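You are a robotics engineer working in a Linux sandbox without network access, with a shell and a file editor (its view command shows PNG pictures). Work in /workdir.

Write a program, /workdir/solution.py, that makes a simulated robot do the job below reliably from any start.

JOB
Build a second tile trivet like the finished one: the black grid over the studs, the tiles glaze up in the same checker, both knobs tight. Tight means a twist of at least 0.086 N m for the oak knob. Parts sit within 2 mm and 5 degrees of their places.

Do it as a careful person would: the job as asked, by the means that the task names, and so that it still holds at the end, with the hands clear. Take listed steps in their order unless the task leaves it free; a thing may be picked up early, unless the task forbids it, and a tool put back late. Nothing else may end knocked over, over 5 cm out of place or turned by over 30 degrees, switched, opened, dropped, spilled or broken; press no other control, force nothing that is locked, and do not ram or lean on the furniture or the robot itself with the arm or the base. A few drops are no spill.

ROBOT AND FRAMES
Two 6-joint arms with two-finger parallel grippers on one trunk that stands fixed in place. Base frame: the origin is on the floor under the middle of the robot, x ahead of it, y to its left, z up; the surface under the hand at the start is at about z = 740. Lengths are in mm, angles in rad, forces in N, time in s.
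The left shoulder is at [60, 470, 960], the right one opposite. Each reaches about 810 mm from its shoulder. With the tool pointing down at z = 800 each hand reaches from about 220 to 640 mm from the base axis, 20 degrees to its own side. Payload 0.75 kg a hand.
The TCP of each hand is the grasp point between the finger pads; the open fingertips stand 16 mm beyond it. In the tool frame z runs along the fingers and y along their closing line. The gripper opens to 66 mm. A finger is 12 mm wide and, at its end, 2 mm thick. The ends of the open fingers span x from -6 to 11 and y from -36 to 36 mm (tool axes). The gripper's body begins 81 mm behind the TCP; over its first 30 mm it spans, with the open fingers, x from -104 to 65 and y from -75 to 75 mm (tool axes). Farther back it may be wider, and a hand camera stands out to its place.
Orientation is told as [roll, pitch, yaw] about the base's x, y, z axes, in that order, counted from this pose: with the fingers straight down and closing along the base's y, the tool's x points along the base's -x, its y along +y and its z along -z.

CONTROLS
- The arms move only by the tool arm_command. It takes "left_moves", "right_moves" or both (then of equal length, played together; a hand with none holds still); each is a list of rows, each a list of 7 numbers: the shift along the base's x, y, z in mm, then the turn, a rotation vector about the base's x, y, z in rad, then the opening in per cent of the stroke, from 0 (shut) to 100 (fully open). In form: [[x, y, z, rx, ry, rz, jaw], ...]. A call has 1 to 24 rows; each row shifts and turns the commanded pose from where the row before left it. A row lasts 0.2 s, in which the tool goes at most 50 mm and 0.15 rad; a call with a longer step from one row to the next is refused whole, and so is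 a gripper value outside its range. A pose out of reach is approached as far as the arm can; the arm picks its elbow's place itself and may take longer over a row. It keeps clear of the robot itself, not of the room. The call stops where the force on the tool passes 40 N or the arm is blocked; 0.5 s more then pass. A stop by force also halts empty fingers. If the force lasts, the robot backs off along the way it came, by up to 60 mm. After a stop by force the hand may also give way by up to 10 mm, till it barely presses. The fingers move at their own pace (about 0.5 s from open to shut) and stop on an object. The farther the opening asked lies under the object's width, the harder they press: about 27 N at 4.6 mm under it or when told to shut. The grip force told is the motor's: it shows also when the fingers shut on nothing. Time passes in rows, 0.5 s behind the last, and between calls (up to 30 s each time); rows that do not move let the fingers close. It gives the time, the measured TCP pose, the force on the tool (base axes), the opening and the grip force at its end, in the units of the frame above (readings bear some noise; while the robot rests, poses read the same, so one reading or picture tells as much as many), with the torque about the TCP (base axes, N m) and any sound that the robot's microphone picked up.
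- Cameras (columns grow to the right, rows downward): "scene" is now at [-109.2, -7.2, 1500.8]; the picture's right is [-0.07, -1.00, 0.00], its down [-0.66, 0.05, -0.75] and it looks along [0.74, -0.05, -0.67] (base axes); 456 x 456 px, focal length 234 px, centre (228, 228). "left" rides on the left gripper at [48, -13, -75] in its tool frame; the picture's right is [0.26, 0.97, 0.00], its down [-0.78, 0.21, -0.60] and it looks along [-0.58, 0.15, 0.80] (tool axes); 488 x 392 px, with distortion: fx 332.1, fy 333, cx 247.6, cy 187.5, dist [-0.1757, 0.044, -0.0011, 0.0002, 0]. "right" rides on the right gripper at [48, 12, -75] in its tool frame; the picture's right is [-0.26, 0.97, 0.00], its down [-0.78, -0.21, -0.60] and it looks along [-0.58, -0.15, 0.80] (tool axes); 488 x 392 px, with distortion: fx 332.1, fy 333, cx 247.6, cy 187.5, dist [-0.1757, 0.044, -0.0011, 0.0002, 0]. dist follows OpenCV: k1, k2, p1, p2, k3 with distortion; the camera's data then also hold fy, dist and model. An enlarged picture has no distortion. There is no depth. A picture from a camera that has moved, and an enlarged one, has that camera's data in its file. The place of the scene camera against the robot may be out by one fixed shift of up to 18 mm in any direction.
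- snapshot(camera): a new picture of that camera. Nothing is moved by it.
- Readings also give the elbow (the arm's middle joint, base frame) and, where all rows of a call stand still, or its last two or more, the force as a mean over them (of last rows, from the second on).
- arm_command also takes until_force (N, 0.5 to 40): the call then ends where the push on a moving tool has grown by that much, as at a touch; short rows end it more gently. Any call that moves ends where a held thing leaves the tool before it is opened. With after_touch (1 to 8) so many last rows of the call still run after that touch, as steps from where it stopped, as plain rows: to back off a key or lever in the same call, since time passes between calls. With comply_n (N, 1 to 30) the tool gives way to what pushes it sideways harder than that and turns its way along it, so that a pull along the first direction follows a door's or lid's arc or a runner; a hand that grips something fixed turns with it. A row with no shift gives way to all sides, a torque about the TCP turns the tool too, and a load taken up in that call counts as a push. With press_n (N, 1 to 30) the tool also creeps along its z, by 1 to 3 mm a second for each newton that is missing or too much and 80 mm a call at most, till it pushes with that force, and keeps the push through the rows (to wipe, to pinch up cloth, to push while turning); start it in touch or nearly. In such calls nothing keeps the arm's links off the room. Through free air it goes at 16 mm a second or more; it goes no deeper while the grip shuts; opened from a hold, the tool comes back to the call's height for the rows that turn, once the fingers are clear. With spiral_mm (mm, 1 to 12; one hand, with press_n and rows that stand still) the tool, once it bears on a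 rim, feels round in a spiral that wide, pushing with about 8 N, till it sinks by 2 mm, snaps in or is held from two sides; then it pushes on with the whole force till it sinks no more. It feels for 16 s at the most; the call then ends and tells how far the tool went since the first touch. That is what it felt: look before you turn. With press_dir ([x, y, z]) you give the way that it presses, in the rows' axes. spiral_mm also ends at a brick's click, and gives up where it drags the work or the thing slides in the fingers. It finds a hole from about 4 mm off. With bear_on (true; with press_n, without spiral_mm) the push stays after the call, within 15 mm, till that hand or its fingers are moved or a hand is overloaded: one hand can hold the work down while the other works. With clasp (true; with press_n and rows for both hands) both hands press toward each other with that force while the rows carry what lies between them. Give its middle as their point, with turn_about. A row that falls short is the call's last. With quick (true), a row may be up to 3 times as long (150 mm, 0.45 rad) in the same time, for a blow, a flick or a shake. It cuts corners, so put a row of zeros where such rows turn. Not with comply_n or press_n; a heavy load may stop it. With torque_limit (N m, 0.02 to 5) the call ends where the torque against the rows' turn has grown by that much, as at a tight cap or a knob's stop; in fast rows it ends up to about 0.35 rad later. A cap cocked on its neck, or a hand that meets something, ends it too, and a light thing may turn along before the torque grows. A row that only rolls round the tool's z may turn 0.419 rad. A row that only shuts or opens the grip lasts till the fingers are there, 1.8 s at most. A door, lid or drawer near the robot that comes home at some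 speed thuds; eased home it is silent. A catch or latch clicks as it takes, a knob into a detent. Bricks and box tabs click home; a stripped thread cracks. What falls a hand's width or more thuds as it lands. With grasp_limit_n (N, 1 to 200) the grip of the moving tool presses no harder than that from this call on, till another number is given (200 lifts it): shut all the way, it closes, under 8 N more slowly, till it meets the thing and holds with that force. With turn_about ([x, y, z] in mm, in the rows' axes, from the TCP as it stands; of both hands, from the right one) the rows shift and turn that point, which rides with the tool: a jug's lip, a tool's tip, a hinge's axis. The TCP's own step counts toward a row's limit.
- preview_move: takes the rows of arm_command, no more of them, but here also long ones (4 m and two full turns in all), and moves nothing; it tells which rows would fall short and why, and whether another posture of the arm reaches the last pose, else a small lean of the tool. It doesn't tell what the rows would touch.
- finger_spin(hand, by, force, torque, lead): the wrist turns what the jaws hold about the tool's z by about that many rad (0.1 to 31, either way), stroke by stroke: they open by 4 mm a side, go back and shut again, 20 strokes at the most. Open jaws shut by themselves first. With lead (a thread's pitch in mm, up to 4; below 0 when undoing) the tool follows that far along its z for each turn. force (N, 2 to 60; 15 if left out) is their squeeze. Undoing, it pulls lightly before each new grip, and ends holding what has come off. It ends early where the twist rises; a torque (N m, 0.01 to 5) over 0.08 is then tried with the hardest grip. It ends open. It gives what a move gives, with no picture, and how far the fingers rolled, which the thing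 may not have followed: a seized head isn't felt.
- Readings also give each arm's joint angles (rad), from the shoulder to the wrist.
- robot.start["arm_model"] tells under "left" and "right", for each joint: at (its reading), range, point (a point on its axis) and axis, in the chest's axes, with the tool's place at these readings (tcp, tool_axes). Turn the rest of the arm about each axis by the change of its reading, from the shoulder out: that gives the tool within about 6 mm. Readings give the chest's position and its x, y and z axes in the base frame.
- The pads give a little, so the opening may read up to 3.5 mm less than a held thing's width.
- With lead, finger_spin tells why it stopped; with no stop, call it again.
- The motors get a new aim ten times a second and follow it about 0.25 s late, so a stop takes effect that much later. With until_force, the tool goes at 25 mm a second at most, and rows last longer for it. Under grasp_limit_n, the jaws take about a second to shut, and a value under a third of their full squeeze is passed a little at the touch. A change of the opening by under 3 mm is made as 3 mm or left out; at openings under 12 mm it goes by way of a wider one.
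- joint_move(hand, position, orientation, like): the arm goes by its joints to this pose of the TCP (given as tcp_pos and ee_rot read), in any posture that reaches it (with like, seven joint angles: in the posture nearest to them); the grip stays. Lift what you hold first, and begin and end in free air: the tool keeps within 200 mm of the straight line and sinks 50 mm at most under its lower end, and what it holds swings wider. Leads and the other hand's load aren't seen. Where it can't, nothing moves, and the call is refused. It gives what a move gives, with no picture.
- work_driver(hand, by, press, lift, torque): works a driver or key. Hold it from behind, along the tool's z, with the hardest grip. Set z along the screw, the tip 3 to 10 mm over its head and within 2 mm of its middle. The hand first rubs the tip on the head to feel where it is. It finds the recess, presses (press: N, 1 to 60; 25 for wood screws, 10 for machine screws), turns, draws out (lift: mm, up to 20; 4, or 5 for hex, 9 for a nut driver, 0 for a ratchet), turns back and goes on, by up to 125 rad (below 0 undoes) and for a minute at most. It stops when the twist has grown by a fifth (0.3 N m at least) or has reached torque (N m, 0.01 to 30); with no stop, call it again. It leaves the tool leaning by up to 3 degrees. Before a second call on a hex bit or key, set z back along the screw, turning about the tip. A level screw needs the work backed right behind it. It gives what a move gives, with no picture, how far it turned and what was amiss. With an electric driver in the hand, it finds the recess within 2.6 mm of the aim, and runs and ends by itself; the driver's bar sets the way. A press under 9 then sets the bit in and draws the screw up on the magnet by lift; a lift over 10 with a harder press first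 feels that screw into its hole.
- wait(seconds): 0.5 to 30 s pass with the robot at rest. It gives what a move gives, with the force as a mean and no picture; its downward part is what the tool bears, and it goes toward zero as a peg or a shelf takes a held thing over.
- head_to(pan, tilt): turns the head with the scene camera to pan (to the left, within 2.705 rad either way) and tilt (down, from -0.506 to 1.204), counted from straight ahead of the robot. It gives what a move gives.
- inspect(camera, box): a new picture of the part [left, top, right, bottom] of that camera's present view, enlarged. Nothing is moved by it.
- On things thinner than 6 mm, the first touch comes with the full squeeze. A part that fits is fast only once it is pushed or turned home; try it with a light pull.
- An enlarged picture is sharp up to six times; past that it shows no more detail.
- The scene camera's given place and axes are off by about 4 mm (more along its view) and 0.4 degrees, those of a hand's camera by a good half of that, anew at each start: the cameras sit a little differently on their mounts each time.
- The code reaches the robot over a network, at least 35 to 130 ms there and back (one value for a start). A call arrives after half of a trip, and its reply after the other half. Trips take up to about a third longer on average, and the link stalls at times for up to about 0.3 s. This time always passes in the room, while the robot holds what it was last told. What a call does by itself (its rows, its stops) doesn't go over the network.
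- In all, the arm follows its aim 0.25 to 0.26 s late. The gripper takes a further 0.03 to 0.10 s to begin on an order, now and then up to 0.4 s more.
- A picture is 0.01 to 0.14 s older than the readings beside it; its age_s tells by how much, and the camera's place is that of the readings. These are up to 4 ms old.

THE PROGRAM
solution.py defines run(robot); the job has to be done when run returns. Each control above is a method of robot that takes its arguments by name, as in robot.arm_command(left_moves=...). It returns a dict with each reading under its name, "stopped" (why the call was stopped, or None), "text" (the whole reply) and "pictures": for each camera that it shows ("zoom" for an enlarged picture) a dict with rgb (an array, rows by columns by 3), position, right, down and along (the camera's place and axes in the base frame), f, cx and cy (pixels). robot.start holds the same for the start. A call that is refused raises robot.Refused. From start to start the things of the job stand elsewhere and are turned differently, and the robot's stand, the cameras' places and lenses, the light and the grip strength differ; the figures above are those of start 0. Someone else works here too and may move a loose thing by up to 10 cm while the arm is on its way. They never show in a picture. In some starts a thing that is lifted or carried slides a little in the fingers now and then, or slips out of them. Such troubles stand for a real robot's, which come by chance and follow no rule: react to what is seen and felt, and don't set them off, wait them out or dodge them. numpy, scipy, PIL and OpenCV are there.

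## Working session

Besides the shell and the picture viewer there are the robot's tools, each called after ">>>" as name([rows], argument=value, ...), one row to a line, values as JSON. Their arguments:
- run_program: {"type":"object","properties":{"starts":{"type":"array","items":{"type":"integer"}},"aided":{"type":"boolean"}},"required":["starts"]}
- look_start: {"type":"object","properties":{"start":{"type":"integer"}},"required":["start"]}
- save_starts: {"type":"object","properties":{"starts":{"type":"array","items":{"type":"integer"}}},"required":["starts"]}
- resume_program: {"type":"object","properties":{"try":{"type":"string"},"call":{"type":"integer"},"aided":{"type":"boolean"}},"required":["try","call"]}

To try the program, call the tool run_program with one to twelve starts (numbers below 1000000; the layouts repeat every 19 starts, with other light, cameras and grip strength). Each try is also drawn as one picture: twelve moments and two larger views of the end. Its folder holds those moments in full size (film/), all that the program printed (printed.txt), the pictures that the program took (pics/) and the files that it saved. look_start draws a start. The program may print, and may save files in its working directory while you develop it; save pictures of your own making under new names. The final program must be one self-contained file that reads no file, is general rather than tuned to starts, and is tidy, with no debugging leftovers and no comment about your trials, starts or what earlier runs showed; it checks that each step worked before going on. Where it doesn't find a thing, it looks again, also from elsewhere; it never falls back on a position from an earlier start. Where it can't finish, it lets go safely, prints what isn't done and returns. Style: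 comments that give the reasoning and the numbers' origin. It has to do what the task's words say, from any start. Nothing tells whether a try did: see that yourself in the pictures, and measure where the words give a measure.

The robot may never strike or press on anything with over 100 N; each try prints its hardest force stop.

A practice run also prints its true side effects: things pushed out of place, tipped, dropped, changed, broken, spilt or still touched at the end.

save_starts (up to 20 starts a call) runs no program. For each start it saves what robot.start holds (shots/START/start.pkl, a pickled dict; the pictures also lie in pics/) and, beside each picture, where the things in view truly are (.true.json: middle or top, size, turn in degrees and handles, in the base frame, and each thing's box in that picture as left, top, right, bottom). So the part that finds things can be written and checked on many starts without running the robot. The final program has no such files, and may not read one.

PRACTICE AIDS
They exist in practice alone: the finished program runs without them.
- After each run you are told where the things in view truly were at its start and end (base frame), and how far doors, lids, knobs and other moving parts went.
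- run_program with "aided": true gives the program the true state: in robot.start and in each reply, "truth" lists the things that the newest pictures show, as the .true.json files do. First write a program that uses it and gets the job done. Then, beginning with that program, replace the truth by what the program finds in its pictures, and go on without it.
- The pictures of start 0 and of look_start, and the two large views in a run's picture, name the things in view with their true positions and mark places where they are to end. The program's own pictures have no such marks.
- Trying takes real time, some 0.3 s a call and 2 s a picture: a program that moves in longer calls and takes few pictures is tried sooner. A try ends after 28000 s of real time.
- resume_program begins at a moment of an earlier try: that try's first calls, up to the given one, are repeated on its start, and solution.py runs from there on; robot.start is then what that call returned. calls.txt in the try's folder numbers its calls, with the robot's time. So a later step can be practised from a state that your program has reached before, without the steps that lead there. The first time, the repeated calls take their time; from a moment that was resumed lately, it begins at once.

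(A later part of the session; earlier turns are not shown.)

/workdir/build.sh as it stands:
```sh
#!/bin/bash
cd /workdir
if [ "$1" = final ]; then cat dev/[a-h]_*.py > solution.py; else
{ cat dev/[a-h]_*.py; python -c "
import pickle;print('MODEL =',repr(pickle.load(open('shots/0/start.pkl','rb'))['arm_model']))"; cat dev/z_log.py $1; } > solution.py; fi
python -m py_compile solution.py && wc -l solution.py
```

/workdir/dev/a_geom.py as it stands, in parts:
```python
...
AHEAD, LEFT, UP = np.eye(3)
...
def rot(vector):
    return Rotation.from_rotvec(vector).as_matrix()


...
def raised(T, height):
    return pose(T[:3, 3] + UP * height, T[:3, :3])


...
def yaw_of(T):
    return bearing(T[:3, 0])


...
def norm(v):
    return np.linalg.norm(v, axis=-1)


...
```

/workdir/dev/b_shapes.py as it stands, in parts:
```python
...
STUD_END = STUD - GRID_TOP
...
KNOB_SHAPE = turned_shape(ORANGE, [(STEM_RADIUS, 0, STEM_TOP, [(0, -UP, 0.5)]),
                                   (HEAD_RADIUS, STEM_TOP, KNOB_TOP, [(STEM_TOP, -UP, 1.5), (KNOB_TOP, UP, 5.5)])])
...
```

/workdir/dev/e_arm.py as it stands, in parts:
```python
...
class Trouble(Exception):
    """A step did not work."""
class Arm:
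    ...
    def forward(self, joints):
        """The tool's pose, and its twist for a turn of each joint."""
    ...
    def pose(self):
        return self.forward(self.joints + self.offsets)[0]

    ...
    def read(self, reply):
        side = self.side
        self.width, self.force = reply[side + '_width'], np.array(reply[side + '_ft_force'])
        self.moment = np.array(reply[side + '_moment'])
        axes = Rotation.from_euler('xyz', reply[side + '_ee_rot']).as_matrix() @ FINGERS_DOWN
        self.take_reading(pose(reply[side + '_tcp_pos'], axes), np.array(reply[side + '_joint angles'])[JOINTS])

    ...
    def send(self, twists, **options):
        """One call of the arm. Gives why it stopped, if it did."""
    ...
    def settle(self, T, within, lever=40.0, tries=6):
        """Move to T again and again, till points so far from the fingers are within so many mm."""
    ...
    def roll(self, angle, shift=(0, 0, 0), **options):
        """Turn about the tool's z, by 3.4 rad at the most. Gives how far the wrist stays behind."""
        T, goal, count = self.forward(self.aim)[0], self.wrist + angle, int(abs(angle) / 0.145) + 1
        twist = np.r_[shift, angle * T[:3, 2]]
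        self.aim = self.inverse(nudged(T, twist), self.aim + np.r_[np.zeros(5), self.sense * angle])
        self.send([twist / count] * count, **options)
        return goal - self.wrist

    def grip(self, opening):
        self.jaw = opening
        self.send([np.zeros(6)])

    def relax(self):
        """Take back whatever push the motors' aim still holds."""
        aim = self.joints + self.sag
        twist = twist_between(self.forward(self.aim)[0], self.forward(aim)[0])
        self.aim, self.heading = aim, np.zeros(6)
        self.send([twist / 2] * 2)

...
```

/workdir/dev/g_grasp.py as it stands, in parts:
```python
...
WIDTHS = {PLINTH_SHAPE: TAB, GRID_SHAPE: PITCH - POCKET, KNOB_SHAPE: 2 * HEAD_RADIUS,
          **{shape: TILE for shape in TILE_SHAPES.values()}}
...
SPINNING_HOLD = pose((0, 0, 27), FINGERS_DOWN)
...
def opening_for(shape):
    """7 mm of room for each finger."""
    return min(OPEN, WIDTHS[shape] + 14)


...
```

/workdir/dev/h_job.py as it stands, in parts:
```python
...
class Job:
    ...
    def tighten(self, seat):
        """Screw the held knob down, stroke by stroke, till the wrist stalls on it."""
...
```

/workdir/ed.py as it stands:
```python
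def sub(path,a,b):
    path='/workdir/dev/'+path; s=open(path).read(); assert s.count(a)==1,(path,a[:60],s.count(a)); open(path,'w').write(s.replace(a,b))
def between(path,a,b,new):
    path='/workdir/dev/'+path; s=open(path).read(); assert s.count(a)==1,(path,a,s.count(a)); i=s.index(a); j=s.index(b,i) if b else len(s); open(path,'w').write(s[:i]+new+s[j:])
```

```bash
cd /workdir && cat dev/d_belief.py dev/f_survey.py dev/g_grasp.py dev/z_log.py dev/x_true.py dev/x_knob.py
```

```text
# ---------------------------------------------------------------- what is known where

class Belief:
    """A Kalman filter over the errors of all frames: the arms' joints, the cameras and the parts.

    Every picture of a part ties that part to a camera, so that the joints' offsets, which put a
    hand several degrees off its readings, come out along with the places of the parts.
    """

    def __init__(self):
        self.frames, self.cov = [], np.zeros((0, 0))

    def add(self, frame, sigmas):
        """Enter a frame; gives the place of its errors in the filter."""
        self.frames.append(frame)
        self.cov = np.pad(self.cov, (0, len(sigmas)))
        span = slice(len(self.cov) - len(sigmas), len(self.cov))
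        self.blur(span, sigmas)
        return span

    def blur(self, span, sigmas, keep=1.0):
        """Add doubt to some errors, after keeping only a share of what they were."""
        self.cov[span] *= keep
        self.cov[:, span] *= keep
        self.cov[span, span] += np.diag(np.square(sigmas))

    def relation(self, camera, part):
        """The part's pose in the camera's frame, and how the errors twist it."""
        C, T = camera.pose, part.pose
        shift, turn = np.split(part.motion() - camera.motion(), 2)
        back = C[:3, :3].T
        return inv(C) @ T, np.vstack([back @ (shift - skew(T[:3, 3]) @ turn), back @ turn])

    def measure(self, camera, part, fitted, fitted_cov):
        """Take over a fit that was made with this filter's own spread as its prior."""
        _, slope = self.relation(camera, part)
        spread = slope @ self.cov @ slope.T
        gain = self.cov @ slope.T @ np.linalg.inv(spread)
        for _ in range(3):      # a large correction is not quite linear
            errors = gain @ twist_between(inv(camera.pose) @ part.pose, fitted)
            for frame in self.frames:
                frame.correct(errors[frame.span])
        self.cov -= gain @ (spread - fitted_cov) @ gain.T
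        self.cov = (self.cov + self.cov.T) / 2


class Body:
    """A camera or a part: a frame that stands in the room or rides on another."""

    def __init__(self, belief, local, sigmas, parent=None, shape=None):
        self.belief, self.local, self.parent, self.shape = belief, local, parent, shape
        self.span = belief.add(self, sigmas)

    @property
    def pose(self):
        return self.local if self.parent is None else self.parent.pose @ self.local

    @property
    def position(self):
        return self.pose[:3, 3]

    def correct(self, twist):
        self.local = nudged(self.local, twist)

    def motion(self):
        """How each error in the filter shifts (at the base's origin) and turns this frame."""
        if self.parent is None:
            axes, motion = np.eye(3), np.zeros((6, len(self.belief.cov)))
        else:
            axes, motion = self.parent.pose[:3, :3], self.parent.motion()
        motion[:, self.span] = np.block([[axes, skew(self.position) @ axes], [0 * axes, axes]])
        return motion

    def put(self, T, sigmas, parent=None):
        """Start anew from the pose T, riding on parent; the sigmas count in the parent's axes."""
        self.parent, self.local = parent, T if parent is None else inv(parent.pose) @ T
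        self.belief.blur(self.span, sigmas, keep=0.0)

    def loosen(self, sigmas):
        self.belief.blur(self.span, sigmas)

    def fit(self, view, camera, others=()):
        """Match this part in a picture, where the others may hide it; nothing is taken over yet."""
        T, slope = self.belief.relation(camera, self)
        blockers = [(other.shape, inv(camera.pose) @ other.pose) for other in others if other is not self]
        return match(view, self.shape, T, slope @ self.belief.cov @ slope.T, blockers)

    def see(self, view, camera, others=(), needed=0.55):
        """Match this part in a picture and take the fit over, if enough of the outline lies on edges."""
        fitted, cov, self.support = self.fit(view, camera, others)
        if self.support >= needed:
            self.belief.measure(camera, self, fitted, cov)
        return self.support >= needed


def lying(shift, yaw, height=0.3, tilt=0.002):
    """The sigmas of something that lies on a level surface."""
    return [shift, shift, height, tilt, tilt, yaw]


# ---------------------------------------------------------------- the table, seen from the head

CELL = 2.0      # mm, of the plan views; they span all that the arms reach and the finished trivet
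PLAN = np.stack(np.meshgrid(np.arange(170, 940, CELL), np.arange(-720, 660, CELL), indexing='ij'), -1)


def ramp(value, low, high):
    return np.clip((value - low) / (high - low), 0, 1).astype(np.float32)


def plate_gap(T, points):
    """How far points lie outside the outline of a plinth or grid at T, seen from above."""
    local = abs((points[..., :2] - T[:2, 3]) @ rot(UP * yaw_of(T))[:2, :2])
    return np.minimum((local - BODY / 2).max(-1), (local - (LENGTH / 2, TAB / 2)).max(-1))


def pocket_pose(T, pocket):
    return T @ pose((PITCH * pocket[0], PITCH * pocket[1], 0))


def peaks(score, least, apart):
    """The cells of the plan that beat all others within so many mm, the best first."""
    left, found = np.where(score > least, score, 0), []
    while left.max() > 0 and len(found) < 40:
        found.append(np.unravel_index(left.argmax(), left.shape))
        left[norm(PLAN - PLAN[found[-1]]) < apart] = 0
    return found


def distinct(sightings):
    """The best first, and without second finds of one part."""
    kept = []
    for seen in sorted(sightings, key=lambda seen: -seen.support):
        if all(norm(middle_of(seen) - middle_of(other)) > 22 for other in kept):
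            kept.append(seen)
    return kept


def patch(radius):
    """The points of a square of cells round the origin."""
    steps = np.arange(-radius, radius + 1, CELL)
    return np.stack(np.meshgrid(steps, steps, indexing='ij'), -1)


def stands_out(image, inside, outside):
    kernel = inside / inside.sum() - outside / outside.sum()
    return cv2.filter2D(image, -1, kernel.astype(np.float32))


class Survey:
    """What one wide, sharp picture of the head camera shows.

    Colours count as logarithms against the table's grey. On that scale green less blue is 1.05 for
    the plinth, 0.85 for a knob and 0.35 for a board; green less red is 0.4 for a green tile; the
    grid's brightness is -1.8, and a cream tile differs from the table by 0.1 at the most.
    """

    def __init__(self, view, camera):
        self.view, self.camera = view, camera
        middle = self.plan(view.log, 0)[(abs(PLAN - (510, 0)) < (190, 500)).all(-1)]
        grey = np.median(middle[middle[:, 2] >= np.percentile(middle[:, 2], 55)], 0)
        self.log = view.log - grey
        self.orange, self.green = self.log @ np.float32(ORANGE), self.log @ np.float32(GREEN)
        self.bright = self.log[..., 1].copy()
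        orange, green, bright = (self.plan(cv2.GaussianBlur(image, (0, 0), 1.5), 0)
                                 for image in (self.orange, self.green, self.bright))
        self.bare = (abs(orange) < 0.18) & (abs(green) < 0.12) & (bright > -0.7)
        # The table begins where most of the strip ahead of the robot has its colour for 20 mm on end.
        share = (self.bare & (bright > -0.2))[:, abs(PLAN[0, :, 1]) < 300].mean(1)
        self.edge = PLAN[np.argmax(np.minimum.reduce([share[k:k - 10] for k in range(10)]) > 0.5), 0, 0]

    def pixels(self, points):
        return self.view.pixels(apply(inv(self.camera.pose), points))

    def plan(self, image, height):
        """The image as seen from above, true for what lies so high over the table."""
        return sample(image, self.pixels(np.dstack([PLAN, np.full(PLAN.shape[:2], TABLE + height)])))

    def colour_at(self, T, height, radius=10):
        """Which glaze fills a square so high over the pose T; None for neither."""
        pixels = self.pixels(apply(T @ pose(UP * height), np.pad(patch(radius), ((0, 0), (0, 0), (0, 1)))))
        orange, green, bright = (sample(image, pixels) for image in (self.orange, self.green, self.bright))
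        if np.mean((green > 0.15) & (bright > -1.3) & (orange > -0.15)) > 0.8:
            return 'green'
        return 'cream' if np.mean((abs(orange) < 0.22) & (abs(green) < 0.12) & (bright > -0.5)) > 0.85 else None

    def plates(self, likeness, height, pockets, least):
        """Rough poses at which the outline of a plinth or grid fits a colour, the best first."""
        image, points, yaws = self.plan(likeness, height), patch(150), np.radians(np.arange(0, 180, 4))
        scores = []
        for yaw in yaws:
            local = points @ rot(UP * yaw)[:2, :2]
            gap = plate_gap(np.eye(4), local)
            hole = pockets & (abs(wrap(local, PITCH)).max(-1) < POCKET / 2) & (abs(local).max(-1) < BODY / 2)
            scores.append(stands_out(image, (gap < 0) & ~hole, hole | (abs(gap - 12) < 8)))
        return [flat_pose(*PLAN[cell], TABLE, yaws[np.argmax([score[cell] for score in scores])])
                for cell in peaks(np.max(scores, 0), least, 150)]

    def plinths(self):
        return self.plates(ramp(self.orange, 0.5, 0.75), PLINTH_TOP / 2, False, 0.55)

    def grids(self):
        return self.plates(ramp(self.bright, -0.9, -1.4), RAILS + GRID_TOP / 2, True, 0.35)

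    def candidates(self, score, least, taken):
        """The peaks of a score that lie on the table and off the plates in taken (pose, margin)."""
        score[PLAN[..., 0] < self.edge] = 0
        for T, margin in taken:
            score[plate_gap(T, PLAN) < margin] = 0
        return [PLAN[cell] for cell in peaks(score, least, 28)]

    def tiles(self, taken):
        # Cream is a little brighter or a little yellower than the bare table round it.
        smooth = cv2.GaussianBlur(self.log, (0, 0), 1.5)
        warm, bare = self.plan(smooth @ np.float32([1.0, 0.0, -0.6]), 18), self.bare.astype(np.float32)
        table = self.plan(smooth @ np.float32([1.0, 0.0, -0.6]), 0)
        warm -= cv2.GaussianBlur(table * bare, (0, 0), 25) / (cv2.GaussianBlur(bare, (0, 0), 25) + 0.01)
        orange, green = (self.plan(smooth @ np.float32(tint), 18) for tint in (ORANGE, GREEN))
        likeness = {'green': ramp(green, 0.1, 0.25),
                    'cream': (0.5 + 0.5 * ramp(warm, 0.01, 0.04)) * ramp(orange, 0.25, 0.18) * ramp(abs(green), 0.15, 0.08)}
        distance, found, least = norm(patch(44)), [], {'green': 0.5, 'cream': 0.68}
        for colour, image in likeness.items():
            score = stands_out(image, distance < 17, abs(distance - 36) < 7)
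            for spot in self.candidates(score, 0.3, taken):
                if self.colour_at(flat_pose(*spot, TABLE, 0), 18) == colour:
                    seen = best_stance(self.view, self.camera.pose, TILE_SHAPES[colour], np.r_[spot, TABLE + 14])
                    if (seen.support > least[colour] and tilt_of(seen.pose) < 0.55 and 2 < middle_of(seen)[2] - TABLE < 32
                            and self.colour_at(seen.pose, TILE_TOP, 16) == colour):
                        found.append(seen)
        return distinct(found)

    def knobs(self, taken):
        distance = norm(patch(40))
        score = stands_out(self.plan(ramp(self.orange, 0.5, 0.75), 22), distance < 15, abs(distance - 33) < 6)
        found = [best_stance(self.view, self.camera.pose, KNOB_SHAPE, np.r_[spot, TABLE + 20])
                 for spot in self.candidates(score, 0.55, taken)]
        return distinct(seen for seen in found if seen.support > 0.6)

    def room(self, plinth, tiles):
        """For each cell, how far off the nearest thing but the plinth is (below 0 inside one)."""
        bare, eye = self.bare | (PLAN[..., 0] < self.edge + 6), self.camera.position
        for height in np.linspace(0, PLINTH_TOP + TILE_TOP, 5):      # the plinth hides some table behind it
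            bare |= plate_gap(plinth, PLAN + (eye[:2] - PLAN) * height / (eye[2] - TABLE)) < 5
        bare = cv2.morphologyEx(bare.astype(np.uint8), cv2.MORPH_CLOSE, np.ones((4, 4), np.uint8))
        for tile in tiles:
            bare[norm(PLAN - tile.pose[:2, 3]) < 0.65 * TILE] = 0
        gaps = [cv2.distanceTransform(side, cv2.DIST_L2, 5) * CELL for side in (bare, 1 - bare)]
        return gaps[0] - gaps[1]


def joined(pieces):
    """Pictures side by side, each brought to the exposure of the one before."""
    whole = pieces[0].astype(np.float32)
    for piece in pieces[1:]:
        gain = np.median((whole[:, -3:].mean(1) + 1) / (piece[:, :3].mean(1) + 1), 0)
        whole = np.hstack([whole, piece * gain.astype(np.float32)])
    return whole


class Head:
    """The scene camera. It is aimed once, so that its errors stay the same."""

    def __init__(self, robot, belief):
        self.robot = robot
        robot.head_to(pan=0.0, tilt=0.95)       # puts the near half of the table mid-picture
        self.wide = View(robot.snapshot(camera='scene')['pictures']['scene'])
        self.camera = Body(belief, self.wide.told, [10.0] * 3 + [0.007] * 3)

    def look(self, points, focal):
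        """A picture that holds these points, pieced together from enlarged ones of this focal length."""
        size = len(self.wide.colour)
        side = max(int(size * self.wide.focal[0] / focal), size // 6)
        pixels = np.clip(self.wide.pixels(apply(inv(self.camera.pose), points)), 0, size)
        counts = np.clip(np.ceil(np.ptp(pixels, axis=0) / side), 1, size // side).astype(int)
        left, top = np.clip((pixels.min(0) + pixels.max(0) - counts * side) / 2, 0, size - counts * side)
        pieces = [[self.robot.inspect(camera='scene', box=[u, v, u + side, v + side])['pictures']['zoom']
                   for u in range(int(left), int(left) + counts[0] * side, side)]
                  for v in range(int(top), int(top) + counts[1] * side, side)]
        rows = [joined([piece['rgb'] for piece in row]).swapaxes(0, 1) for row in pieces]
        return View(dict(pieces[0][0], rgb=joined(rows).swapaxes(0, 1)))

    def survey(self):
        corners = [(*PLAN[i, j], TABLE) for i in (0, -1) for j in (0, -1)]
        return Survey(self.look(corners, 900), self.camera)


# ---------------------------------------------------------------- choosing a grasp
# A hold is the tool's pose in the frame of the part that it grips.

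Plan = namedtuple('Plan', 'cost arm part hold goal')
TILTS = np.array([0.0, -0.17, 0.17, -0.34, 0.34, -0.5, 0.5])
WIDTHS = {PLINTH_SHAPE: TAB, GRID_SHAPE: PITCH - POCKET, KNOB_SHAPE: 2 * HEAD_RADIUS,
          **{shape: TILE for shape in TILE_SHAPES.values()}}


def hold_at(point, tilt):
    """Fingertips at the point, closing along y and leaning toward +x, with the camera on the -x side."""
    return pose(point, rot(-LEFT * tilt) @ FINGERS_DOWN) @ pose(-FINGERTIP)


# The tips go half-way down a tile, which leaves them over the grid when it sits in its pocket.
TILE_HOLDS = [hold_at((0, 0, 6.5), tilt) for tilt in TILTS]
# The grid is pinched by a bar of its middle pocket, so that it hangs in balance.
GRID_HOLDS = [spun(turn) @ hold_at((0, side * PITCH / 2, -2), tilt)
              for turn in (0, QUARTER) for side in (-1, 1) for tilt in TILTS[:5]]
TAB_HOLDS = [spun(turn) @ hold_at((side * 106, 0, 7), tilt) for turn in (0, np.pi) for side in (-1, 1) for tilt in TILTS]
# To be turned, a knob has to lie on the tool's axis. The pads meet the head's rim 5 mm from their ends;
# further up they would wedge under it.
SPINNING_HOLD = pose((0, 0, 27), FINGERS_DOWN)
KNOB_HOLDS = [hold_at((0, 0, 18), tilt) @ pose(UP * 6) for tilt in TILTS]


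def look_alikes(shape, T):
    """The poses that differ from T only by the shape's symmetry."""
    count = 12 if shape is KNOB_SHAPE else 4 if shape in TILE_SHAPES.values() else 2
    return [T @ spun(2 * np.pi * k / count) for k in range(count)]


def opening_for(shape):
    """7 mm of room for each finger."""
    return min(OPEN, WIDTHS[shape] + 14)


def cheapest(options, cost):
    return min(((cost(option), option) for option in options), key=lambda entry: entry[0], default=(np.inf, None))


def effort(arm, T, opening, obstacles=()):
    """What it costs to come down to the tool pose T: awkward joints, a slanted view, things in the way."""
    cost = arm.strain(T, raised(T, 70))
    if cost == np.inf:
        return cost
    # The tool's x falls when the camera's side goes down, which gives a flat view of the work.
    cost += 1.5 * (1 - T[2, 2] ** 2) + 0.8 * max(0.0, -T[2, 0])
    fingers = np.vstack([finger_section(opening, side, back) for side in (-1, 1) for back in (0, 8, 16, 30)])
    body = apply(T, [(x, y, -81) for x in (-104, -20, 65) for y in (-75, 0, 75)])
    points = np.vstack([apply(T, fingers), body])
    for other in obstacles:
        cost += 4 * ramp(other.shape.gap(apply(inv(other.pose), points)), 4, -4)
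    # Low over the table there are boards and cloths, and a wall stands beyond y = -650.
    return cost + 4 * ramp(body[:, 2].min() - TABLE, 35, 0) + 2 * ramp(abs(body[:, 1]).max(), 620, 660)


def plan_carry(arms, parts, holds, goals, obstacles):
    """The best way for one arm to take one of the parts to one of the goals; None if there is none."""
    best, shape = Plan(8.0, *[None] * 4), parts[0].shape
    for arm in arms:
        now = arm.pose
        for hold in holds:
            put, goal = cheapest((T for goal in goals for T in look_alikes(shape, goal)),
                                 lambda T: effort(arm, T @ hold, WIDTHS[shape]))
            for part in parts:
                if put >= best.cost:
                    break
                near = [other for other in obstacles if 12 < norm(other.pose[:3, 3] - part.pose[:3, 3]) < 250]
                take, source = cheapest(look_alikes(shape, part.pose),
                                        lambda T: effort(arm, T @ hold, opening_for(shape), near)
                                        + 0.05 * norm(twist_between(now, T @ hold)[3:]))
                if put + take < best.cost:
                    best = Plan(put + take, arm, part._replace(pose=source), hold, goal)
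    return best if best.arm else None




# ================= development harness
import time, traceback, functools, pickle
np.set_printoptions(suppress=True, linewidth=200, precision=2)
LOG = dict(depth=0, clock=0, calls=0, n=0, view=None, im=None, truth=None)
LINES = []; DUMP = []
def say(*a): LINES.append(f"{LOG['calls']:4d} {LOG['clock']:5.0f} " + '  ' * LOG['depth'] + ' '.join(str(x) for x in a))
def show(T): return f"{T[:3,3].round(1)} yaw{np.degrees(yaw_of(T)):.1f} tilt{np.degrees(tilt_of(T)):.1f}"
def name(s): return {PLINTH_SHAPE:'plinth',GRID_SHAPE:'grid',KNOB_SHAPE:'knob',STUD_SHAPE:'stud',TILE_SHAPES['green']:'green',TILE_SHAPES['cream']:'cream'}.get(s,'?')
class Spy:
    def __init__(s, robot):
        s.r = robot; s.Refused = robot.Refused; s.start = dict(robot.start); LOG['truth'] = s.start.get('truth')
        if 'arm_model' not in s.start or s.start['clock'] > 0.5:
            s.start = dict(robot.wait(seconds=2)); s.start['arm_model'] = MODEL; LOG['resumed'] = True
            s.start['pictures'] = {h: robot.snapshot(camera=h)['pictures'][h] for h in ('left', 'right')}
    def __getattr__(s, n):
        def f(**k):
            r = getattr(s.r, n)(**k); LOG['calls'] += 1; LOG['clock'] = r.get('clock', LOG['clock'])
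            if r.get('truth'): LOG['truth'] = r['truth']
            t = [l for l in r['text'].split('\n') if l and not l.startswith(('left_', 'right_', 'chest', 'head', 'clock', 'stops so', 'left joints', 'right joints', 'picture', 'truth'))]
            if t and n not in ('snapshot', 'inspect', 'head_to'): say('>>', n, ' | '.join(t)[:300])
            return r
        return f
def flush():
    if LOG['im'] is not None: cv2.imwrite(f"d{LOG['n']:04d}.jpg", LOG['im'], [cv2.IMWRITE_JPEG_QUALITY, 85])
    LOG['im'] = LOG['view'] = None
def paint(view, shape, T, others, ok):
    if LOG['view'] is not view:
        flush(); LOG['view'] = view; LOG['n'] = LOG['calls']; LOG['im'] = view.colour.clip(0, 255).astype(np.uint8)[..., ::-1].copy()
    o = Outline(view, shape, T, others)
    if len(o.pixels):
        for u, f in zip(o.pixels, sample(view.free, o.pixels[:, None], cv2.INTER_NEAREST)[:, 0]):
            if f: cv2.circle(LOG['im'], (int(u[0] * 16), int(u[1] * 16)), 10, (255, 0, 255) if ok else (0, 0, 255), -1, cv2.LINE_AA, 4)
def wrap_method(cls, n, before=None, after=None):
    f = getattr(cls, n)
    def g(s, *a, **k):
        if before: say(n, before(s, *a, **k))
        LOG['depth'] += bool(before)
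        try: r = f(s, *a, **k)
        finally: LOG['depth'] -= bool(before)
        if after: say(n + ':', after(s, r, *a, **k))
        return r
    setattr(cls, n, g)
_vi = View.__init__
def vi(s, p): _vi(s, p); s.raw = p
View.__init__ = vi
def keep(v):
    if not hasattr(v, 'kept'): v.kept = dict({k: x for k, x in v.raw.items() if k != 'rgb'}, png=cv2.imencode('.png', v.raw['rgb'], [cv2.IMWRITE_PNG_COMPRESSION, 1])[1])
    return v.kept
_see = Body.see
def see(s, view, camera, others=(), needed=0.55):
    if view.lens is not None:
        T, sl = s.belief.relation(camera, s); DUMP.append(dict(pic=keep(view), kind='held' if isinstance(s.parent, Arm) else 'see', n=LOG['calls'], free=np.packbits(view.free), eye=camera.pose, shape=name(s.shape), T=T, spread=sl @ s.belief.cov @ sl.T, others=[(name(o.shape), o.pose) for o in others if o is not s]))
    T0 = inv(camera.pose) @ s.pose; ok = _see(s, view, camera, others, needed); T = inv(camera.pose) @ s.pose; d = twist_between(T0, T)
    paint(view, s.shape, T, [(o.shape, inv(camera.pose) @ o.pose) for o in others if o is not s], ok)
    say(f"see {name(s.shape)} {s.support:.2f} d{norm(d[:3]):.1f}/{np.degrees(norm(d[3:])):.1f}", show(s.pose) if not isinstance(s.parent, Arm) else 'held ' + show(inv(s.local)))
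    return ok
Body.see = see
_bs = best_stance
def best_stance(view, eye, shape, middle, others=()):
    r = _bs(view, eye, shape, middle, others)
    if view.lens is not None: DUMP.append(dict(pic=keep(view), kind='stance', n=LOG['calls'], free=np.packbits(view.free), eye=eye, shape=name(shape), middle=middle, others=[(name(o.shape), o.pose) for o in others], out=r.pose))
    paint(view, shape, inv(eye) @ r.pose, [(o.shape, inv(eye) @ o.pose) for o in others], r.support > .6)
    if view.lens is not None: say(f"stance {name(shape)} {r.support:.2f} off{(middle_of(r)-middle).round(1)}", show(r.pose))
    return r
def miss(a, T):
    m = twist_between(T @ pose(FINGERTIP), a.pose @ pose(FINGERTIP)); return f"miss{m[:3].round(1)} {np.degrees(m[3:]).round(1)} F{a.force.round(0)}"
wrap_method(Arm, 'settle', None, lambda s, r, T, *a, **k: f"{r} " + miss(s, T))
wrap_method(Arm, 'push', None, lambda s, r, P, *a: miss(s, P[-1]))
wrap_method(Arm, 'travel', None, lambda s, r, T, h: f"{s.side} " + miss(s, raised(T, max(0, h - T[2, 3]))))
wrap_method(Arm, 'grip', None, lambda s, r, o: f"{o:.0f} -> {s.width}")
wrap_method(Job, 'take_stock', lambda s: '', lambda s, r: f"edge {s.survey.edge} on {s.grid_on} filled {len(s.filled)} loose " + ' '.join(f"{name(p.shape)[0]}{p.pose[:3,3].round().astype(int)}{p.support:.2f}" for p in s.loose))
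wrap_method(Job, 'grab', lambda s, arm, body, hold: f"{arm.side} {name(body.shape)} tilt{np.degrees(np.arcsin(-(body.pose@hold)[2,0])):.0f} q{arm.joints}")
wrap_method(Job, 'release', lambda s, *a, **k: 'at ' + show(s.held.part.pose))
for _n in ('drag', 'lay_grid', 'set_tile', 'screw_knob', 'set_down', 'slide_in', 'thread_grid', 'thread_knob', 'tighten'):
    wrap_method(Job, _n, lambda s, *a: (f"cost {a[0].cost:.1f} to " + show(a[0].goal[-1]) if isinstance(a[0], Plan) else str(a[0])[:12]) if a else '')
_fp = Job.find_plates
def fp(s, survey):
    if LOG.pop('resumed', 0):
        P = survey.plinths()[:1]; G = [g for g in survey.grids() if g[0, 3] < 560 and abs(g[1, 3]) < 190]
        if G and (not P or norm(G[0][:2, 3] - P[0][:2, 3]) < 25):
            s.read_model(survey, survey.grids()); s.plinth.put(G[0], lying(6, .05)); s.grid.put(raised(G[0], PLINTH_TOP), lying(.4, .003, .1, .001), s.plinth)
            s.filled = {p for p in POCKETS if survey.colour_at(s.seat(p), TILE_TOP, 6)}
    _fp(s, survey)
Job.find_plates = fp
def truth(*names):
    say('TRUE', ' | '.join(f"{t['name'][-6:]} {t['centre']} y{t['yaw']} t{t['tilt']}" + str({k: v for k, v in t.items() if k not in ('name', 'centre', 'yaw', 'tilt', 'size', 'box', 'foot_top_z')} or '') for t in LOG['truth'] or [] if any(n in t['name'] for n in names)))
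wrap_method(Arm, 'roll', None, lambda s, r, a, *_, **k: f"{a:.2f} short {r:.3f} lag {s.sense*(s.aim[5]-s.joints[5]):.3f} M{s.moment[2]} w{s.width} at{s.position.round(1)}")
wrap_method(Job, 'thread_knob', None, lambda s, r, seat, sh: f"{r} {(inv(s.plinth.pose @ seat) @ s.piece.pose)[:3, 3]}")
wrap_method(Job, 'thread_grid', None, lambda s, r, seat: f"{r} {show(inv(s.plinth.pose @ seat) @ s.grid.pose)}")
_Trouble = Trouble.__init__
Trouble.__init__ = lambda s, m: (say('TROUBLE', m), _Trouble(s, m))[1]
_run = run
def run(robot):
    t = time.process_time()
    try: _run(Spy(robot))
    except Exception: say('EXC', traceback.format_exc()[-500:])
    pickle.dump(DUMP, open('dump.pkl', 'wb')); flush(); say('cpu', round(time.process_time() - t)); open('log.txt', 'w').write('\n'.join(LINES) + '\n')
    print('\n'.join(l[:110] for l in LINES if 'EXC' in l or 'cpu' in l)[-700:])

for _n in ('thread_knob', 'tighten', 'slide_in', 'thread_grid'):
    wrap_method(Job, _n, None, lambda s, r, *a: truth('knob', 'plinth') or '')

def _run(robot):
    B = Belief(); arm = Arm(robot, B, 'left'); arm.park()
    T = pose((340, 115, 850), FINGERS_DOWN) @ spun(0.8)
    arm.travel(T, 850)
    def rep(t): say(t, (1000 * (arm.aim - arm.joints)).round(0), np.degrees(arm.reading[:2, 2]).round(1), np.degrees(arm.forward(arm.aim)[0][:2, 2]).round(1), arm.reading[:3, 3].round(1), arm.forward(arm.aim)[0][:3, 3].round(1))
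    rep('start')
    for k in range(7):
        for share in (0.5, 1.0): arm.roll(-share * (arm.wrist + 1.6), 0.6 * (T[:3, 3] - arm.position) * (k > 3))
        rep('back')
        arm.roll(3.3, **(dict(torque_limit=0.12) if k > 1 else {})); rep('fwd ')
```

```bash
cd /workdir && cat ed.py && ls runs | tail -8 && ls runs/021* && grep -n "roll\|tighten" runs/021*/log.txt | sed -n 1,45p | cut -c1-150
```

```text
def sub(path,a,b):
    path='/workdir/dev/'+path; s=open(path).read(); assert s.count(a)==1,(path,a[:60],s.count(a)); open(path,'w').write(s.replace(a,b))
def between(path,a,b,new):
    path='/workdir/dev/'+path; s=open(path).read(); assert s.count(a)==1,(path,a,s.count(a)); i=s.index(a); j=s.index(b,i) if b else len(s); open(path,'w').write(s[:i]+new+s[j:])
015_start5
016_start5
017_start5
018_start5
019_start5
020_start5
021_start5
022_start5
calls.txt
d0012.jpg
d0014.jpg
d0016.jpg
d0018.jpg
d0020.jpg
d0026.jpg
d0028.jpg
d0036.jpg
d0104.jpg
d0106.jpg
d0113.jpg
d0122.jpg
d0124.jpg
d0127.jpg
d0129.jpg
d0134.jpg
d0136.jpg
d0144.jpg
d0216.jpg
dump.pkl
film
film.png
log.txt
pics
printed.txt
solution.py
29:  36   555   tighten [[  -0.     
30:  37   560     roll: 1.92 short 0.017 lag 0.004 M0.08 w28.2 at[345.9 -96.5 795.8]
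32:  40   566     roll: -2.19 short -0.001 lag -0.009 M-0.04 w40.2 at[346.4 -95.1 795.1]
33:  41   570     roll: -2.19 short 0.020 lag 0.012 M0.07 w40.2 at[344.5 -97.6 795.6]
35:  43   576     roll: 3.30 short -0.008 lag 0.003 M0.06 w28.2 at[344.6 -96.2 797.1]
37:  45   580     roll: -1.65 short 0.005 lag 0.001 M0.04 w40.2 at[345.6 -95.1 797.2]
38:  46   583     roll: -1.64 short 0.013 lag 0.014 M-0.03 w40.2 at[345.4 -96.7 798.8]
40:  48   591     roll: 3.30 short -0.011 lag 0.000 M-0.05 w28.2 at[345.  -96.5 798.9]
42:  50   595     roll: -1.65 short 0.007 lag 0.007 M0.02 w40.2 at[346.8 -95.2 798.7]
43:  51   598     roll: -1.64 short 0.001 lag 0.010 M0.02 w40.2 at[345.2 -96.5 799.3]
45:  53   604     roll: 3.30 short -0.013 lag -0.001 M-0.04 w28.2 at[345.9 -96.8 799. ]
47:  55   608     roll: -1.66 short 0.014 lag 0.011 M0.04 w40.2 at[345.6 -94.1 798.2]
48:  56   611     roll: -1.64 short 0.003 lag 0.013 M-0.01 w40.2 at[344.8 -96.7 797.9]
50:  58   618     roll: 3.30 short -0.017 lag 0.003 M0.02 w28.2 at[345.3 -97.  797.3]
52:  60   622     roll: -1.66 short 0.016 lag 0.015 M0.07 w40.2 at[345.8 -95.6 796.2]
53:  61   625     roll: -1.64 short -0.004 lag 0.012 M-0.08 w40.2 at[346.1 -96.  796.6]
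55:  63   631     roll: 3.30 short -0.011 lag 0.007 M0.03 w28.2 at[345.4 -96.2 795.9]
57:  65   635     roll: -1.66 short 0.016 lag 0.015 M0.01 w40.2 at[346.  -95.2 795.7]
58:  66   638     roll: -1.64 short -0.002 lag 0.014 M-0.02 w40.2 at[346.  -97.  796.9]
60:  68   645     roll: 3.30 short -0.016 lag 0.004 M-0.02 w28.2 at[345.3 -96.3 796.1]
62:  70   648     roll: -1.66 short 0.008 lag 0.008 M-0.03 w40.2 at[346.  -96.5 794.4]
63:  71   652     roll: -1.65 short 0.014 lag 0.024 M0.01 w40.2 at[345.1 -96.2 796.3]
65:  73   659     roll: 3.30 short -0.011 lag 0.014 M0.05 w28.2 at[346.1 -97.1 795.4]
67:  75   663     roll: -1.65 short 0.018 lag 0.023 M0.06 w40.2 at[344.9 -95.8 795.2]
68:  76   666     roll: -1.63 short 0.002 lag 0.025 M-0.01 w40.2 at[344.9 -97.  793.6]
70:  78   672     roll: 3.30 short -0.010 lag 0.018 M0.02 w28.2 at[345.3 -96.8 792.4]
72:  80   676     roll: -1.66 short 0.014 lag 0.021 M-0.04 w40.2 at[344.5 -96.2 792.6]
73:  81   679     roll: -1.64 short -0.000 lag 0.021 M-0.02 w40.2 at[346.4 -96.4 794.4]
75:  83   686     roll: 3.30 short -0.009 lag 0.011 M-0.06 w28.2 at[346.3 -96.1 793.6]
77:  85   690     roll: -1.66 short 0.019 lag 0.028 M0.07 w40.2 at[344.  -95.4 792.1]
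78:  86   693     roll: -1.64 short -0.005 lag 0.023 M-0.04 w40.2 at[346.4 -95.4 794.7]
80:  88   700     roll: 3.30 short -0.012 lag 0.013 M0.04 w28.2 at[347.3 -96.2 793.4]
82:  90   704     roll: -1.66 short 0.022 lag 0.029 M0.04 w40.2 at[344.8 -95.1 792.1]
83:  91   707     roll: -1.64 short -0.001 lag 0.027 M0.05 w40.2 at[345.4 -96.  795.1]
85:  93   714     roll: 3.30 short 0.014 lag 0.039 M0.15 w28.2 at[347.  -97.1 794.4]
87:  95   718     roll: -1.66 short 0.009 lag 0.026 M0.05 w40.2 at[344. -95. 793.]
88:  96   721     roll: -1.65 short -0.001 lag 0.023 M-0.01 w40.2 at[344.9 -97.4 793.4]
91:  98   723     roll: 3.30 short 3.158 lag -0.005 M-0.29 w28.2 at[344.9 -96.8 793.6]
92:  99   724     roll: 0.10 short 0.057 lag 0.052 M0.2 w28.2 at[344.5 -96.7 793.6]
94:  99   724   tighten: 
136: 144   806   tighten [[ -0.87   0
137: 145   811     roll: 2.74 short 0.008 lag 0.005 M0.03 w28.2 at[339.2 113.3 798.7]
139: 148   817     roll: -2.19 short -0.002 lag -0.003 M-0.07 w40.2 at[338.  113.  795.7]
140: 149   821     roll: -2.20 short 0.005 lag 0.004 M0.01 w40.2 at[337.6 115.5 795.3]
142: 151   828     roll: 3.30 short 0.003 lag 0.006 M0.06 w27.0 at[334.2 115.4 794.8]
```

```bash
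cd /workdir && python - <<'E'
from ed import *
between('e_arm.py','    def roll(self, angle','    def grip(self','''    def roll(self, angle, **options):
        """Turn about the tool's z, in calls of 3.4 rad at the most. Gives how far the wrist stays behind."""
        goal, count = self.wrist + angle, int(abs(angle) / 0.145) + 1
        rows = [np.r_[0, 0, 0, self.forward(self.aim)[0][:3, 2] * angle / count]] * count
        self.aim = self.aim + np.r_[np.zeros(5), self.sense * angle]
        any(self.send(rows[first:first + 24], **options) for first in range(0, count, 24))
        return goal - self.wrist

''')
between('h_job.py','    def tighten(self','    def screw_knob','''    def tighten(self, seat):
        """Screw the held knob down, stroke by stroke, till the wrist stalls on it."""
        arm, turned = self.held.arm, 0.0
        arm.relax()
        for _ in range(24):      # the thread takes about 35 rad, or 11 strokes
            stroke = min(3.3, 2.8 - arm.wrist)
            short = arm.roll(stroke, torque_limit=0.12)
            # The wrist lags by 0.02 rad at the most when it runs free; each 0.015 rad more is 0.1 N m.
            if short > 0.04 and arm.roll(0.1) > 0.035:
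                return
            turned += stroke - short
            arm.grip(opening_for(KNOB_SHAPE) - 3)
            arm.roll(-1.6 - arm.wrist)
            goal = raised(self.plinth.pose @ seat, max(0.0, STUD_END - 6 - turned / (2 * np.pi))) @ SPINNING_HOLD
            if norm(goal[:3, 3] - arm.position) > 3.5:
                arm.settle(pose(goal[:3, 3], rot(UP * (yaw_of(arm.pose) - yaw_of(goal))) @ goal[:3, :3]), 1.5, 0, 2)
                arm.relax()
            arm.grip(0)
            if abs(arm.width - WIDTHS[KNOB_SHAPE]) > 5:
                raise Trouble('a knob has come off its stud')
        raise Trouble('a knob does not get tight')

''')
E
./build.sh; cat > sm.py <<'E'
import sys,glob,re
for r in sys.argv[1:]:
  for d in sorted(glob.glob(f'runs/{r}_*'),key=lambda d:int(d.split('start')[-1])):
    try: L=open(d+'/log.txt').read().split('\n')
    except Exception as e: print(d,'no log'); continue
    print('==',d,L[-2].strip(), 'grid tries',sum('thread_grid:' in l for l in L),'knob tries',sum('thread_knob:' in l for l in L),'tiles',sum('set_tile' in l for l in L), 'stock',sum('take_stock:' in l for l in L))
    for l in L:
        if 'TROUBLE' in l or 'EXC' in l or ('>>' in l and 'torque' not in l and 'joint_move' not in l): print('   ',re.sub(r'\s+',' ',l)[:150])
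E
```

```text
1745 solution.py
```

>>> run_program(starts=[19,20,21,22])

```text
start 19: the program ran to its end; ended at 1142 s after 542 calls; force stops 1, the hardest at 54 N; side effects: none; picture: runs/023_start19/film.png
truly, at the start (base frame, mm): bare oak plinth middle [530.0, 25.0, 758.0], turned -90.0 degrees; black tile grid middle [435.0, -271.0, 764.0], turned -88.0 degrees; green tile middle [450.0, 355.0, 756.0], turned -89.0 degrees; cream tile middle [421.0, 211.0, 754.0], turned -174.0 degrees; green tile middle [457.0, 282.0, 756.0], turned -82.0 degrees; cream tile middle [537.0, 214.0, 756.0], turned -81.0 degrees; green tile middle [524.0, 362.0, 756.0], turned -86.0 degrees; cream tile middle [530.0, 288.0, 756.0], turned -88.0 degrees; green tile middle [604.0, 294.0, 756.0], turned -85.0 degrees; cream tile middle [610.0, 220.0, 756.0], turned -87.0 degrees; green tile middle [598.0, 368.0, 756.0], turned -83.0 degrees; oak knob middle [367.0, -406.0, 765.0], turned -88.0 degrees; oak knob middle [465.0, -475.0, 756.0], turned -131.0 degrees; tile board middle [530.0, 288.0, 744.0], turned -85.0 degrees; grid board middle [435.0, -271.0, 750.0], turned -88.0 degrees
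truly, at the end (base frame, mm): bare oak plinth middle [395.0, 19.0, 758.0], turned -86.0 degrees; black tile grid middle [396.0, 19.0, 762.0], turned 94.0 degrees; green tile middle [336.0, 70.0, 766.0], turned -86.0 degrees; cream tile middle [392.0, 75.0, 766.0], turned 4.0 degrees; green tile middle [448.0, 79.0, 766.0], turned 94.0 degrees; cream tile middle [452.0, 23.0, 766.0], turned -85.0 degrees; green tile middle [396.0, 18.0, 766.0], turned -86.0 degrees; cream tile middle [340.0, 15.0, 766.0], turned -176.0 degrees; green tile middle [456.0, -33.0, 766.0], turned -86.0 degrees; cream tile middle [400.0, -37.0, 766.0], turned -176.0 degrees; green tile middle [344.0, -41.0, 766.0], turned -85.0 degrees; oak knob middle [387.0, 126.0, 781.0], turned -4.0 degrees; oak knob middle [404.0, -87.0, 781.0], turned -30.0 degrees; grid board middle [434.0, -280.0, 750.0], turned -89.0 degrees; tile board middle [530.0, 288.0, 744.0], turned -85.0 degrees
Starting over from a new look: the grid does not go over the studs
Starting over from a new look: a part is not where it was
 542  1142 cpu 124

start 20: the program ran to its end; ended at 1144 s after 761 calls; force stops 0; side effects: none; picture: runs/023_start20/film.png
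truly, at the start (base frame, mm): bare oak plinth middle [480.0, 20.0, 758.0], turned -98.0 degrees; black tile grid middle [476.0, -300.0, 764.0], turned -89.0 degrees; green tile middle [426.0, 379.0, 756.0], turned -94.0 degrees; cream tile middle [426.0, 231.0, 756.0], turned -89.0 degrees; green tile middle [426.0, 305.0, 756.0], turned -87.0 degrees; cream tile middle [500.0, 231.0, 756.0], turned -86.0 degrees; green tile middle [500.0, 379.0, 756.0], turned -91.0 degrees; cream tile middle [500.0, 305.0, 756.0], turned -93.0 degrees; green tile middle [589.0, 306.0, 756.0], turned -7.0 degrees; cream tile middle [574.0, 231.0, 756.0], turned -92.0 degrees; green tile middle [574.0, 379.0, 756.0], turned -88.0 degrees; oak knob middle [405.0, -433.0, 765.0], turned -89.0 degrees; oak knob middle [340.0, -455.0, 756.0], turned 175.0 degrees; tile board middle [500.0, 305.0, 744.0], turned -90.0 degrees; grid board middle [476.0, -300.0, 750.0], turned -89.0 degrees
truly, at the end (base frame, mm): bare oak plinth middle [410.0, 1.0, 758.0], turned -86.0 degrees; black tile grid middle [410.0, 1.0, 762.0], turned 93.0 degrees; green tile middle [463.0, 61.0, 766.0], turned 93.0 degrees; cream tile middle [354.0, -2.0, 766.0], turned -176.0 degrees; green tile middle [350.0, 54.0, 766.0], turned 94.0 degrees; cream tile middle [470.0, 4.0, 769.0], turned -89.0 degrees; green tile middle [357.0, -58.0, 766.0], turned -86.0 degrees; cream tile middle [407.0, 57.0, 766.0], turned 93.0 degrees; green tile middle [589.0, 306.0, 756.0], turned -7.0 degrees; cream tile middle [574.0, 231.0, 756.0], turned -92.0 degrees; green tile middle [410.0, 1.0, 766.0], turned -86.0 degrees; oak knob middle [405.0, -433.0, 765.0], turned -89.0 degrees; oak knob middle [340.0, -455.0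, 756.0], turned 175.0 degrees; grid board middle [476.0, -300.0, 750.0], turned -89.0 degrees; tile board middle [500.0, 305.0, 744.0], turned -90.0 degrees
Starting over from a new look: the left arm stopped: stopped in row 24 (left hand): the held thing left the tool; the commanded pose is now the measured one
Starting over from a new look: the left arm stopped: stopped in row 5 (left hand): the held thing left the tool; the commanded pose is now the measured one
Starting over from a new look: a part is not where it was
Starting over from a new look: the right arm does not reach
Starting over from a new look: the plinth or the grid is not where it was
Starting over from a new look: the right arm does not reach
 761  1144 cpu 104

start 21: the program ran to its end; ended at 1354 s after 692 calls; force stops 0; side effects: none; picture: runs/023_start21/film.png
truly, at the start (base frame, mm): bare oak plinth middle [494.0, -73.0, 758.0], turned -89.0 degrees; black tile grid middle [385.0, -376.0, 764.0], turned -89.0 degrees; green tile middle [355.0, 258.0, 756.0], turned 30.0 degrees; cream tile middle [342.0, 105.0, 755.0], turned 83.0 degrees; green tile middle [380.0, 187.0, 756.0], turned -85.0 degrees; cream tile middle [456.0, 115.0, 756.0], turned -84.0 degrees; green tile middle [452.0, 263.0, 756.0], turned -89.0 degrees; cream tile middle [454.0, 189.0, 756.0], turned -91.0 degrees; green tile middle [528.0, 191.0, 756.0], turned -88.0 degrees; cream tile middle [557.0, 127.0, 756.0], turned 73.0 degrees; green tile middle [526.0, 265.0, 756.0], turned -86.0 degrees; oak knob middle [314.0, -509.0, 765.0], turned -89.0 degrees; oak knob middle [477.0, -572.0, 756.0], turned 93.0 degrees; tile board middle [454.0, 189.0, 744.0], turned -88.0 degrees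; grid board middle [385.0, -376.0, 750.0], turned -89.0 degrees
truly, at the end (base frame, mm): bare oak plinth middle [348.0, -60.0, 758.0], turned -94.0 degrees; black tile grid middle [349.0, -61.0, 762.0], turned 86.0 degrees; green tile middle [409.0, -9.0, 766.0], turned 86.0 degrees; cream tile middle [404.0, -65.0, 766.0], turned 176.0 degrees; green tile middle [348.0, -61.0, 766.0], turned -4.0 degrees; cream tile middle [293.0, -57.0, 766.0], turned 176.0 degrees; green tile middle [296.0, -1.0, 766.0], turned 86.0 degrees; cream tile middle [352.0, -5.0, 766.0], turned -94.0 degrees; green tile middle [401.0, -121.0, 766.0], turned 176.0 degrees; cream tile middle [344.0, -116.0, 766.0], turned -4.0 degrees; green tile middle [289.0, -112.0, 766.0], turned -94.0 degrees; oak knob middle [341.0, -167.0, 781.0], turned -121.0 degrees; oak knob middle [356.0, 46.0, 781.0], turned 154.0 degrees; grid board middle [385.0, -376.0, 750.0], turned -89.0 degrees
Starting over from a new look: a part is not where it was
Starting over from a new look: the plinth or the grid is not where it was
 692  1353 cpu 125

start 22: the program ran to its end; ended at 1318 s after 691 calls; force stops 0; side effects: none; picture: runs/023_start22/film.png
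truly, at the start (base frame, mm): bare oak plinth middle [432.0, -78.0, 758.0], turned 135.0 degrees; black tile grid middle [419.0, -399.0, 764.0], turned -92.0 degrees; green tile middle [366.0, 272.0, 756.0], turned -94.0 degrees; cream tile middle [366.0, 124.0, 756.0], turned -89.0 degrees; green tile middle [366.0, 198.0, 756.0], turned -87.0 degrees; cream tile middle [440.0, 124.0, 756.0], turned -86.0 degrees; green tile middle [440.0, 272.0, 756.0], turned -91.0 degrees; cream tile middle [440.0, 198.0, 756.0], turned -93.0 degrees; green tile middle [514.0, 199.0, 756.0], turned -90.0 degrees; cream tile middle [514.0, 125.0, 756.0], turned -92.0 degrees; green tile middle [514.0, 273.0, 756.0], turned -88.0 degrees; oak knob middle [352.0, -564.0, 756.0], turned -106.0 degrees; oak knob middle [452.0, -570.0, 756.0], turned 17.0 degrees; grid board middle [419.0, -399.0, 750.0], turned -92.0 degrees; tile board middle [440.0, 198.0, 744.0], turned -90.0 degrees
truly, at the end (base frame, mm): bare oak plinth middle [344.0, -54.0, 758.0], turned 86.0 degrees; black tile grid middle [344.0, -53.0, 762.0], turned 86.0 degrees; green tile middle [344.0, -54.0, 766.0], turned -4.0 degrees; cream tile middle [348.0, 2.0, 766.0], turned 176.0 degrees; green tile middle [396.0, -113.0, 766.0], turned 86.0 degrees; cream tile middle [401.0, -57.0, 766.0], turned -4.0 degrees; green tile middle [292.0, 6.0, 766.0], turned 86.0 degrees; cream tile middle [289.0, -50.0, 766.0], turned -94.0 degrees; green tile middle [285.0, -105.0, 766.0], turned -94.0 degrees; cream tile middle [341.0, -109.0, 766.0], turned -94.0 degrees; green tile middle [404.0, -2.0, 766.0], turned -4.0 degrees; oak knob middle [337.0, -160.0, 781.0], turned 108.0 degrees; oak knob middle [352.0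, 53.0, 781.0], turned -130.0 degrees; grid board middle [419.0, -399.0, 750.0], turned -92.0 degrees
Starting over from a new look: the grid is not over the studs
Starting over from a new look: the right arm does not reach
 691  1317 cpu 108
```

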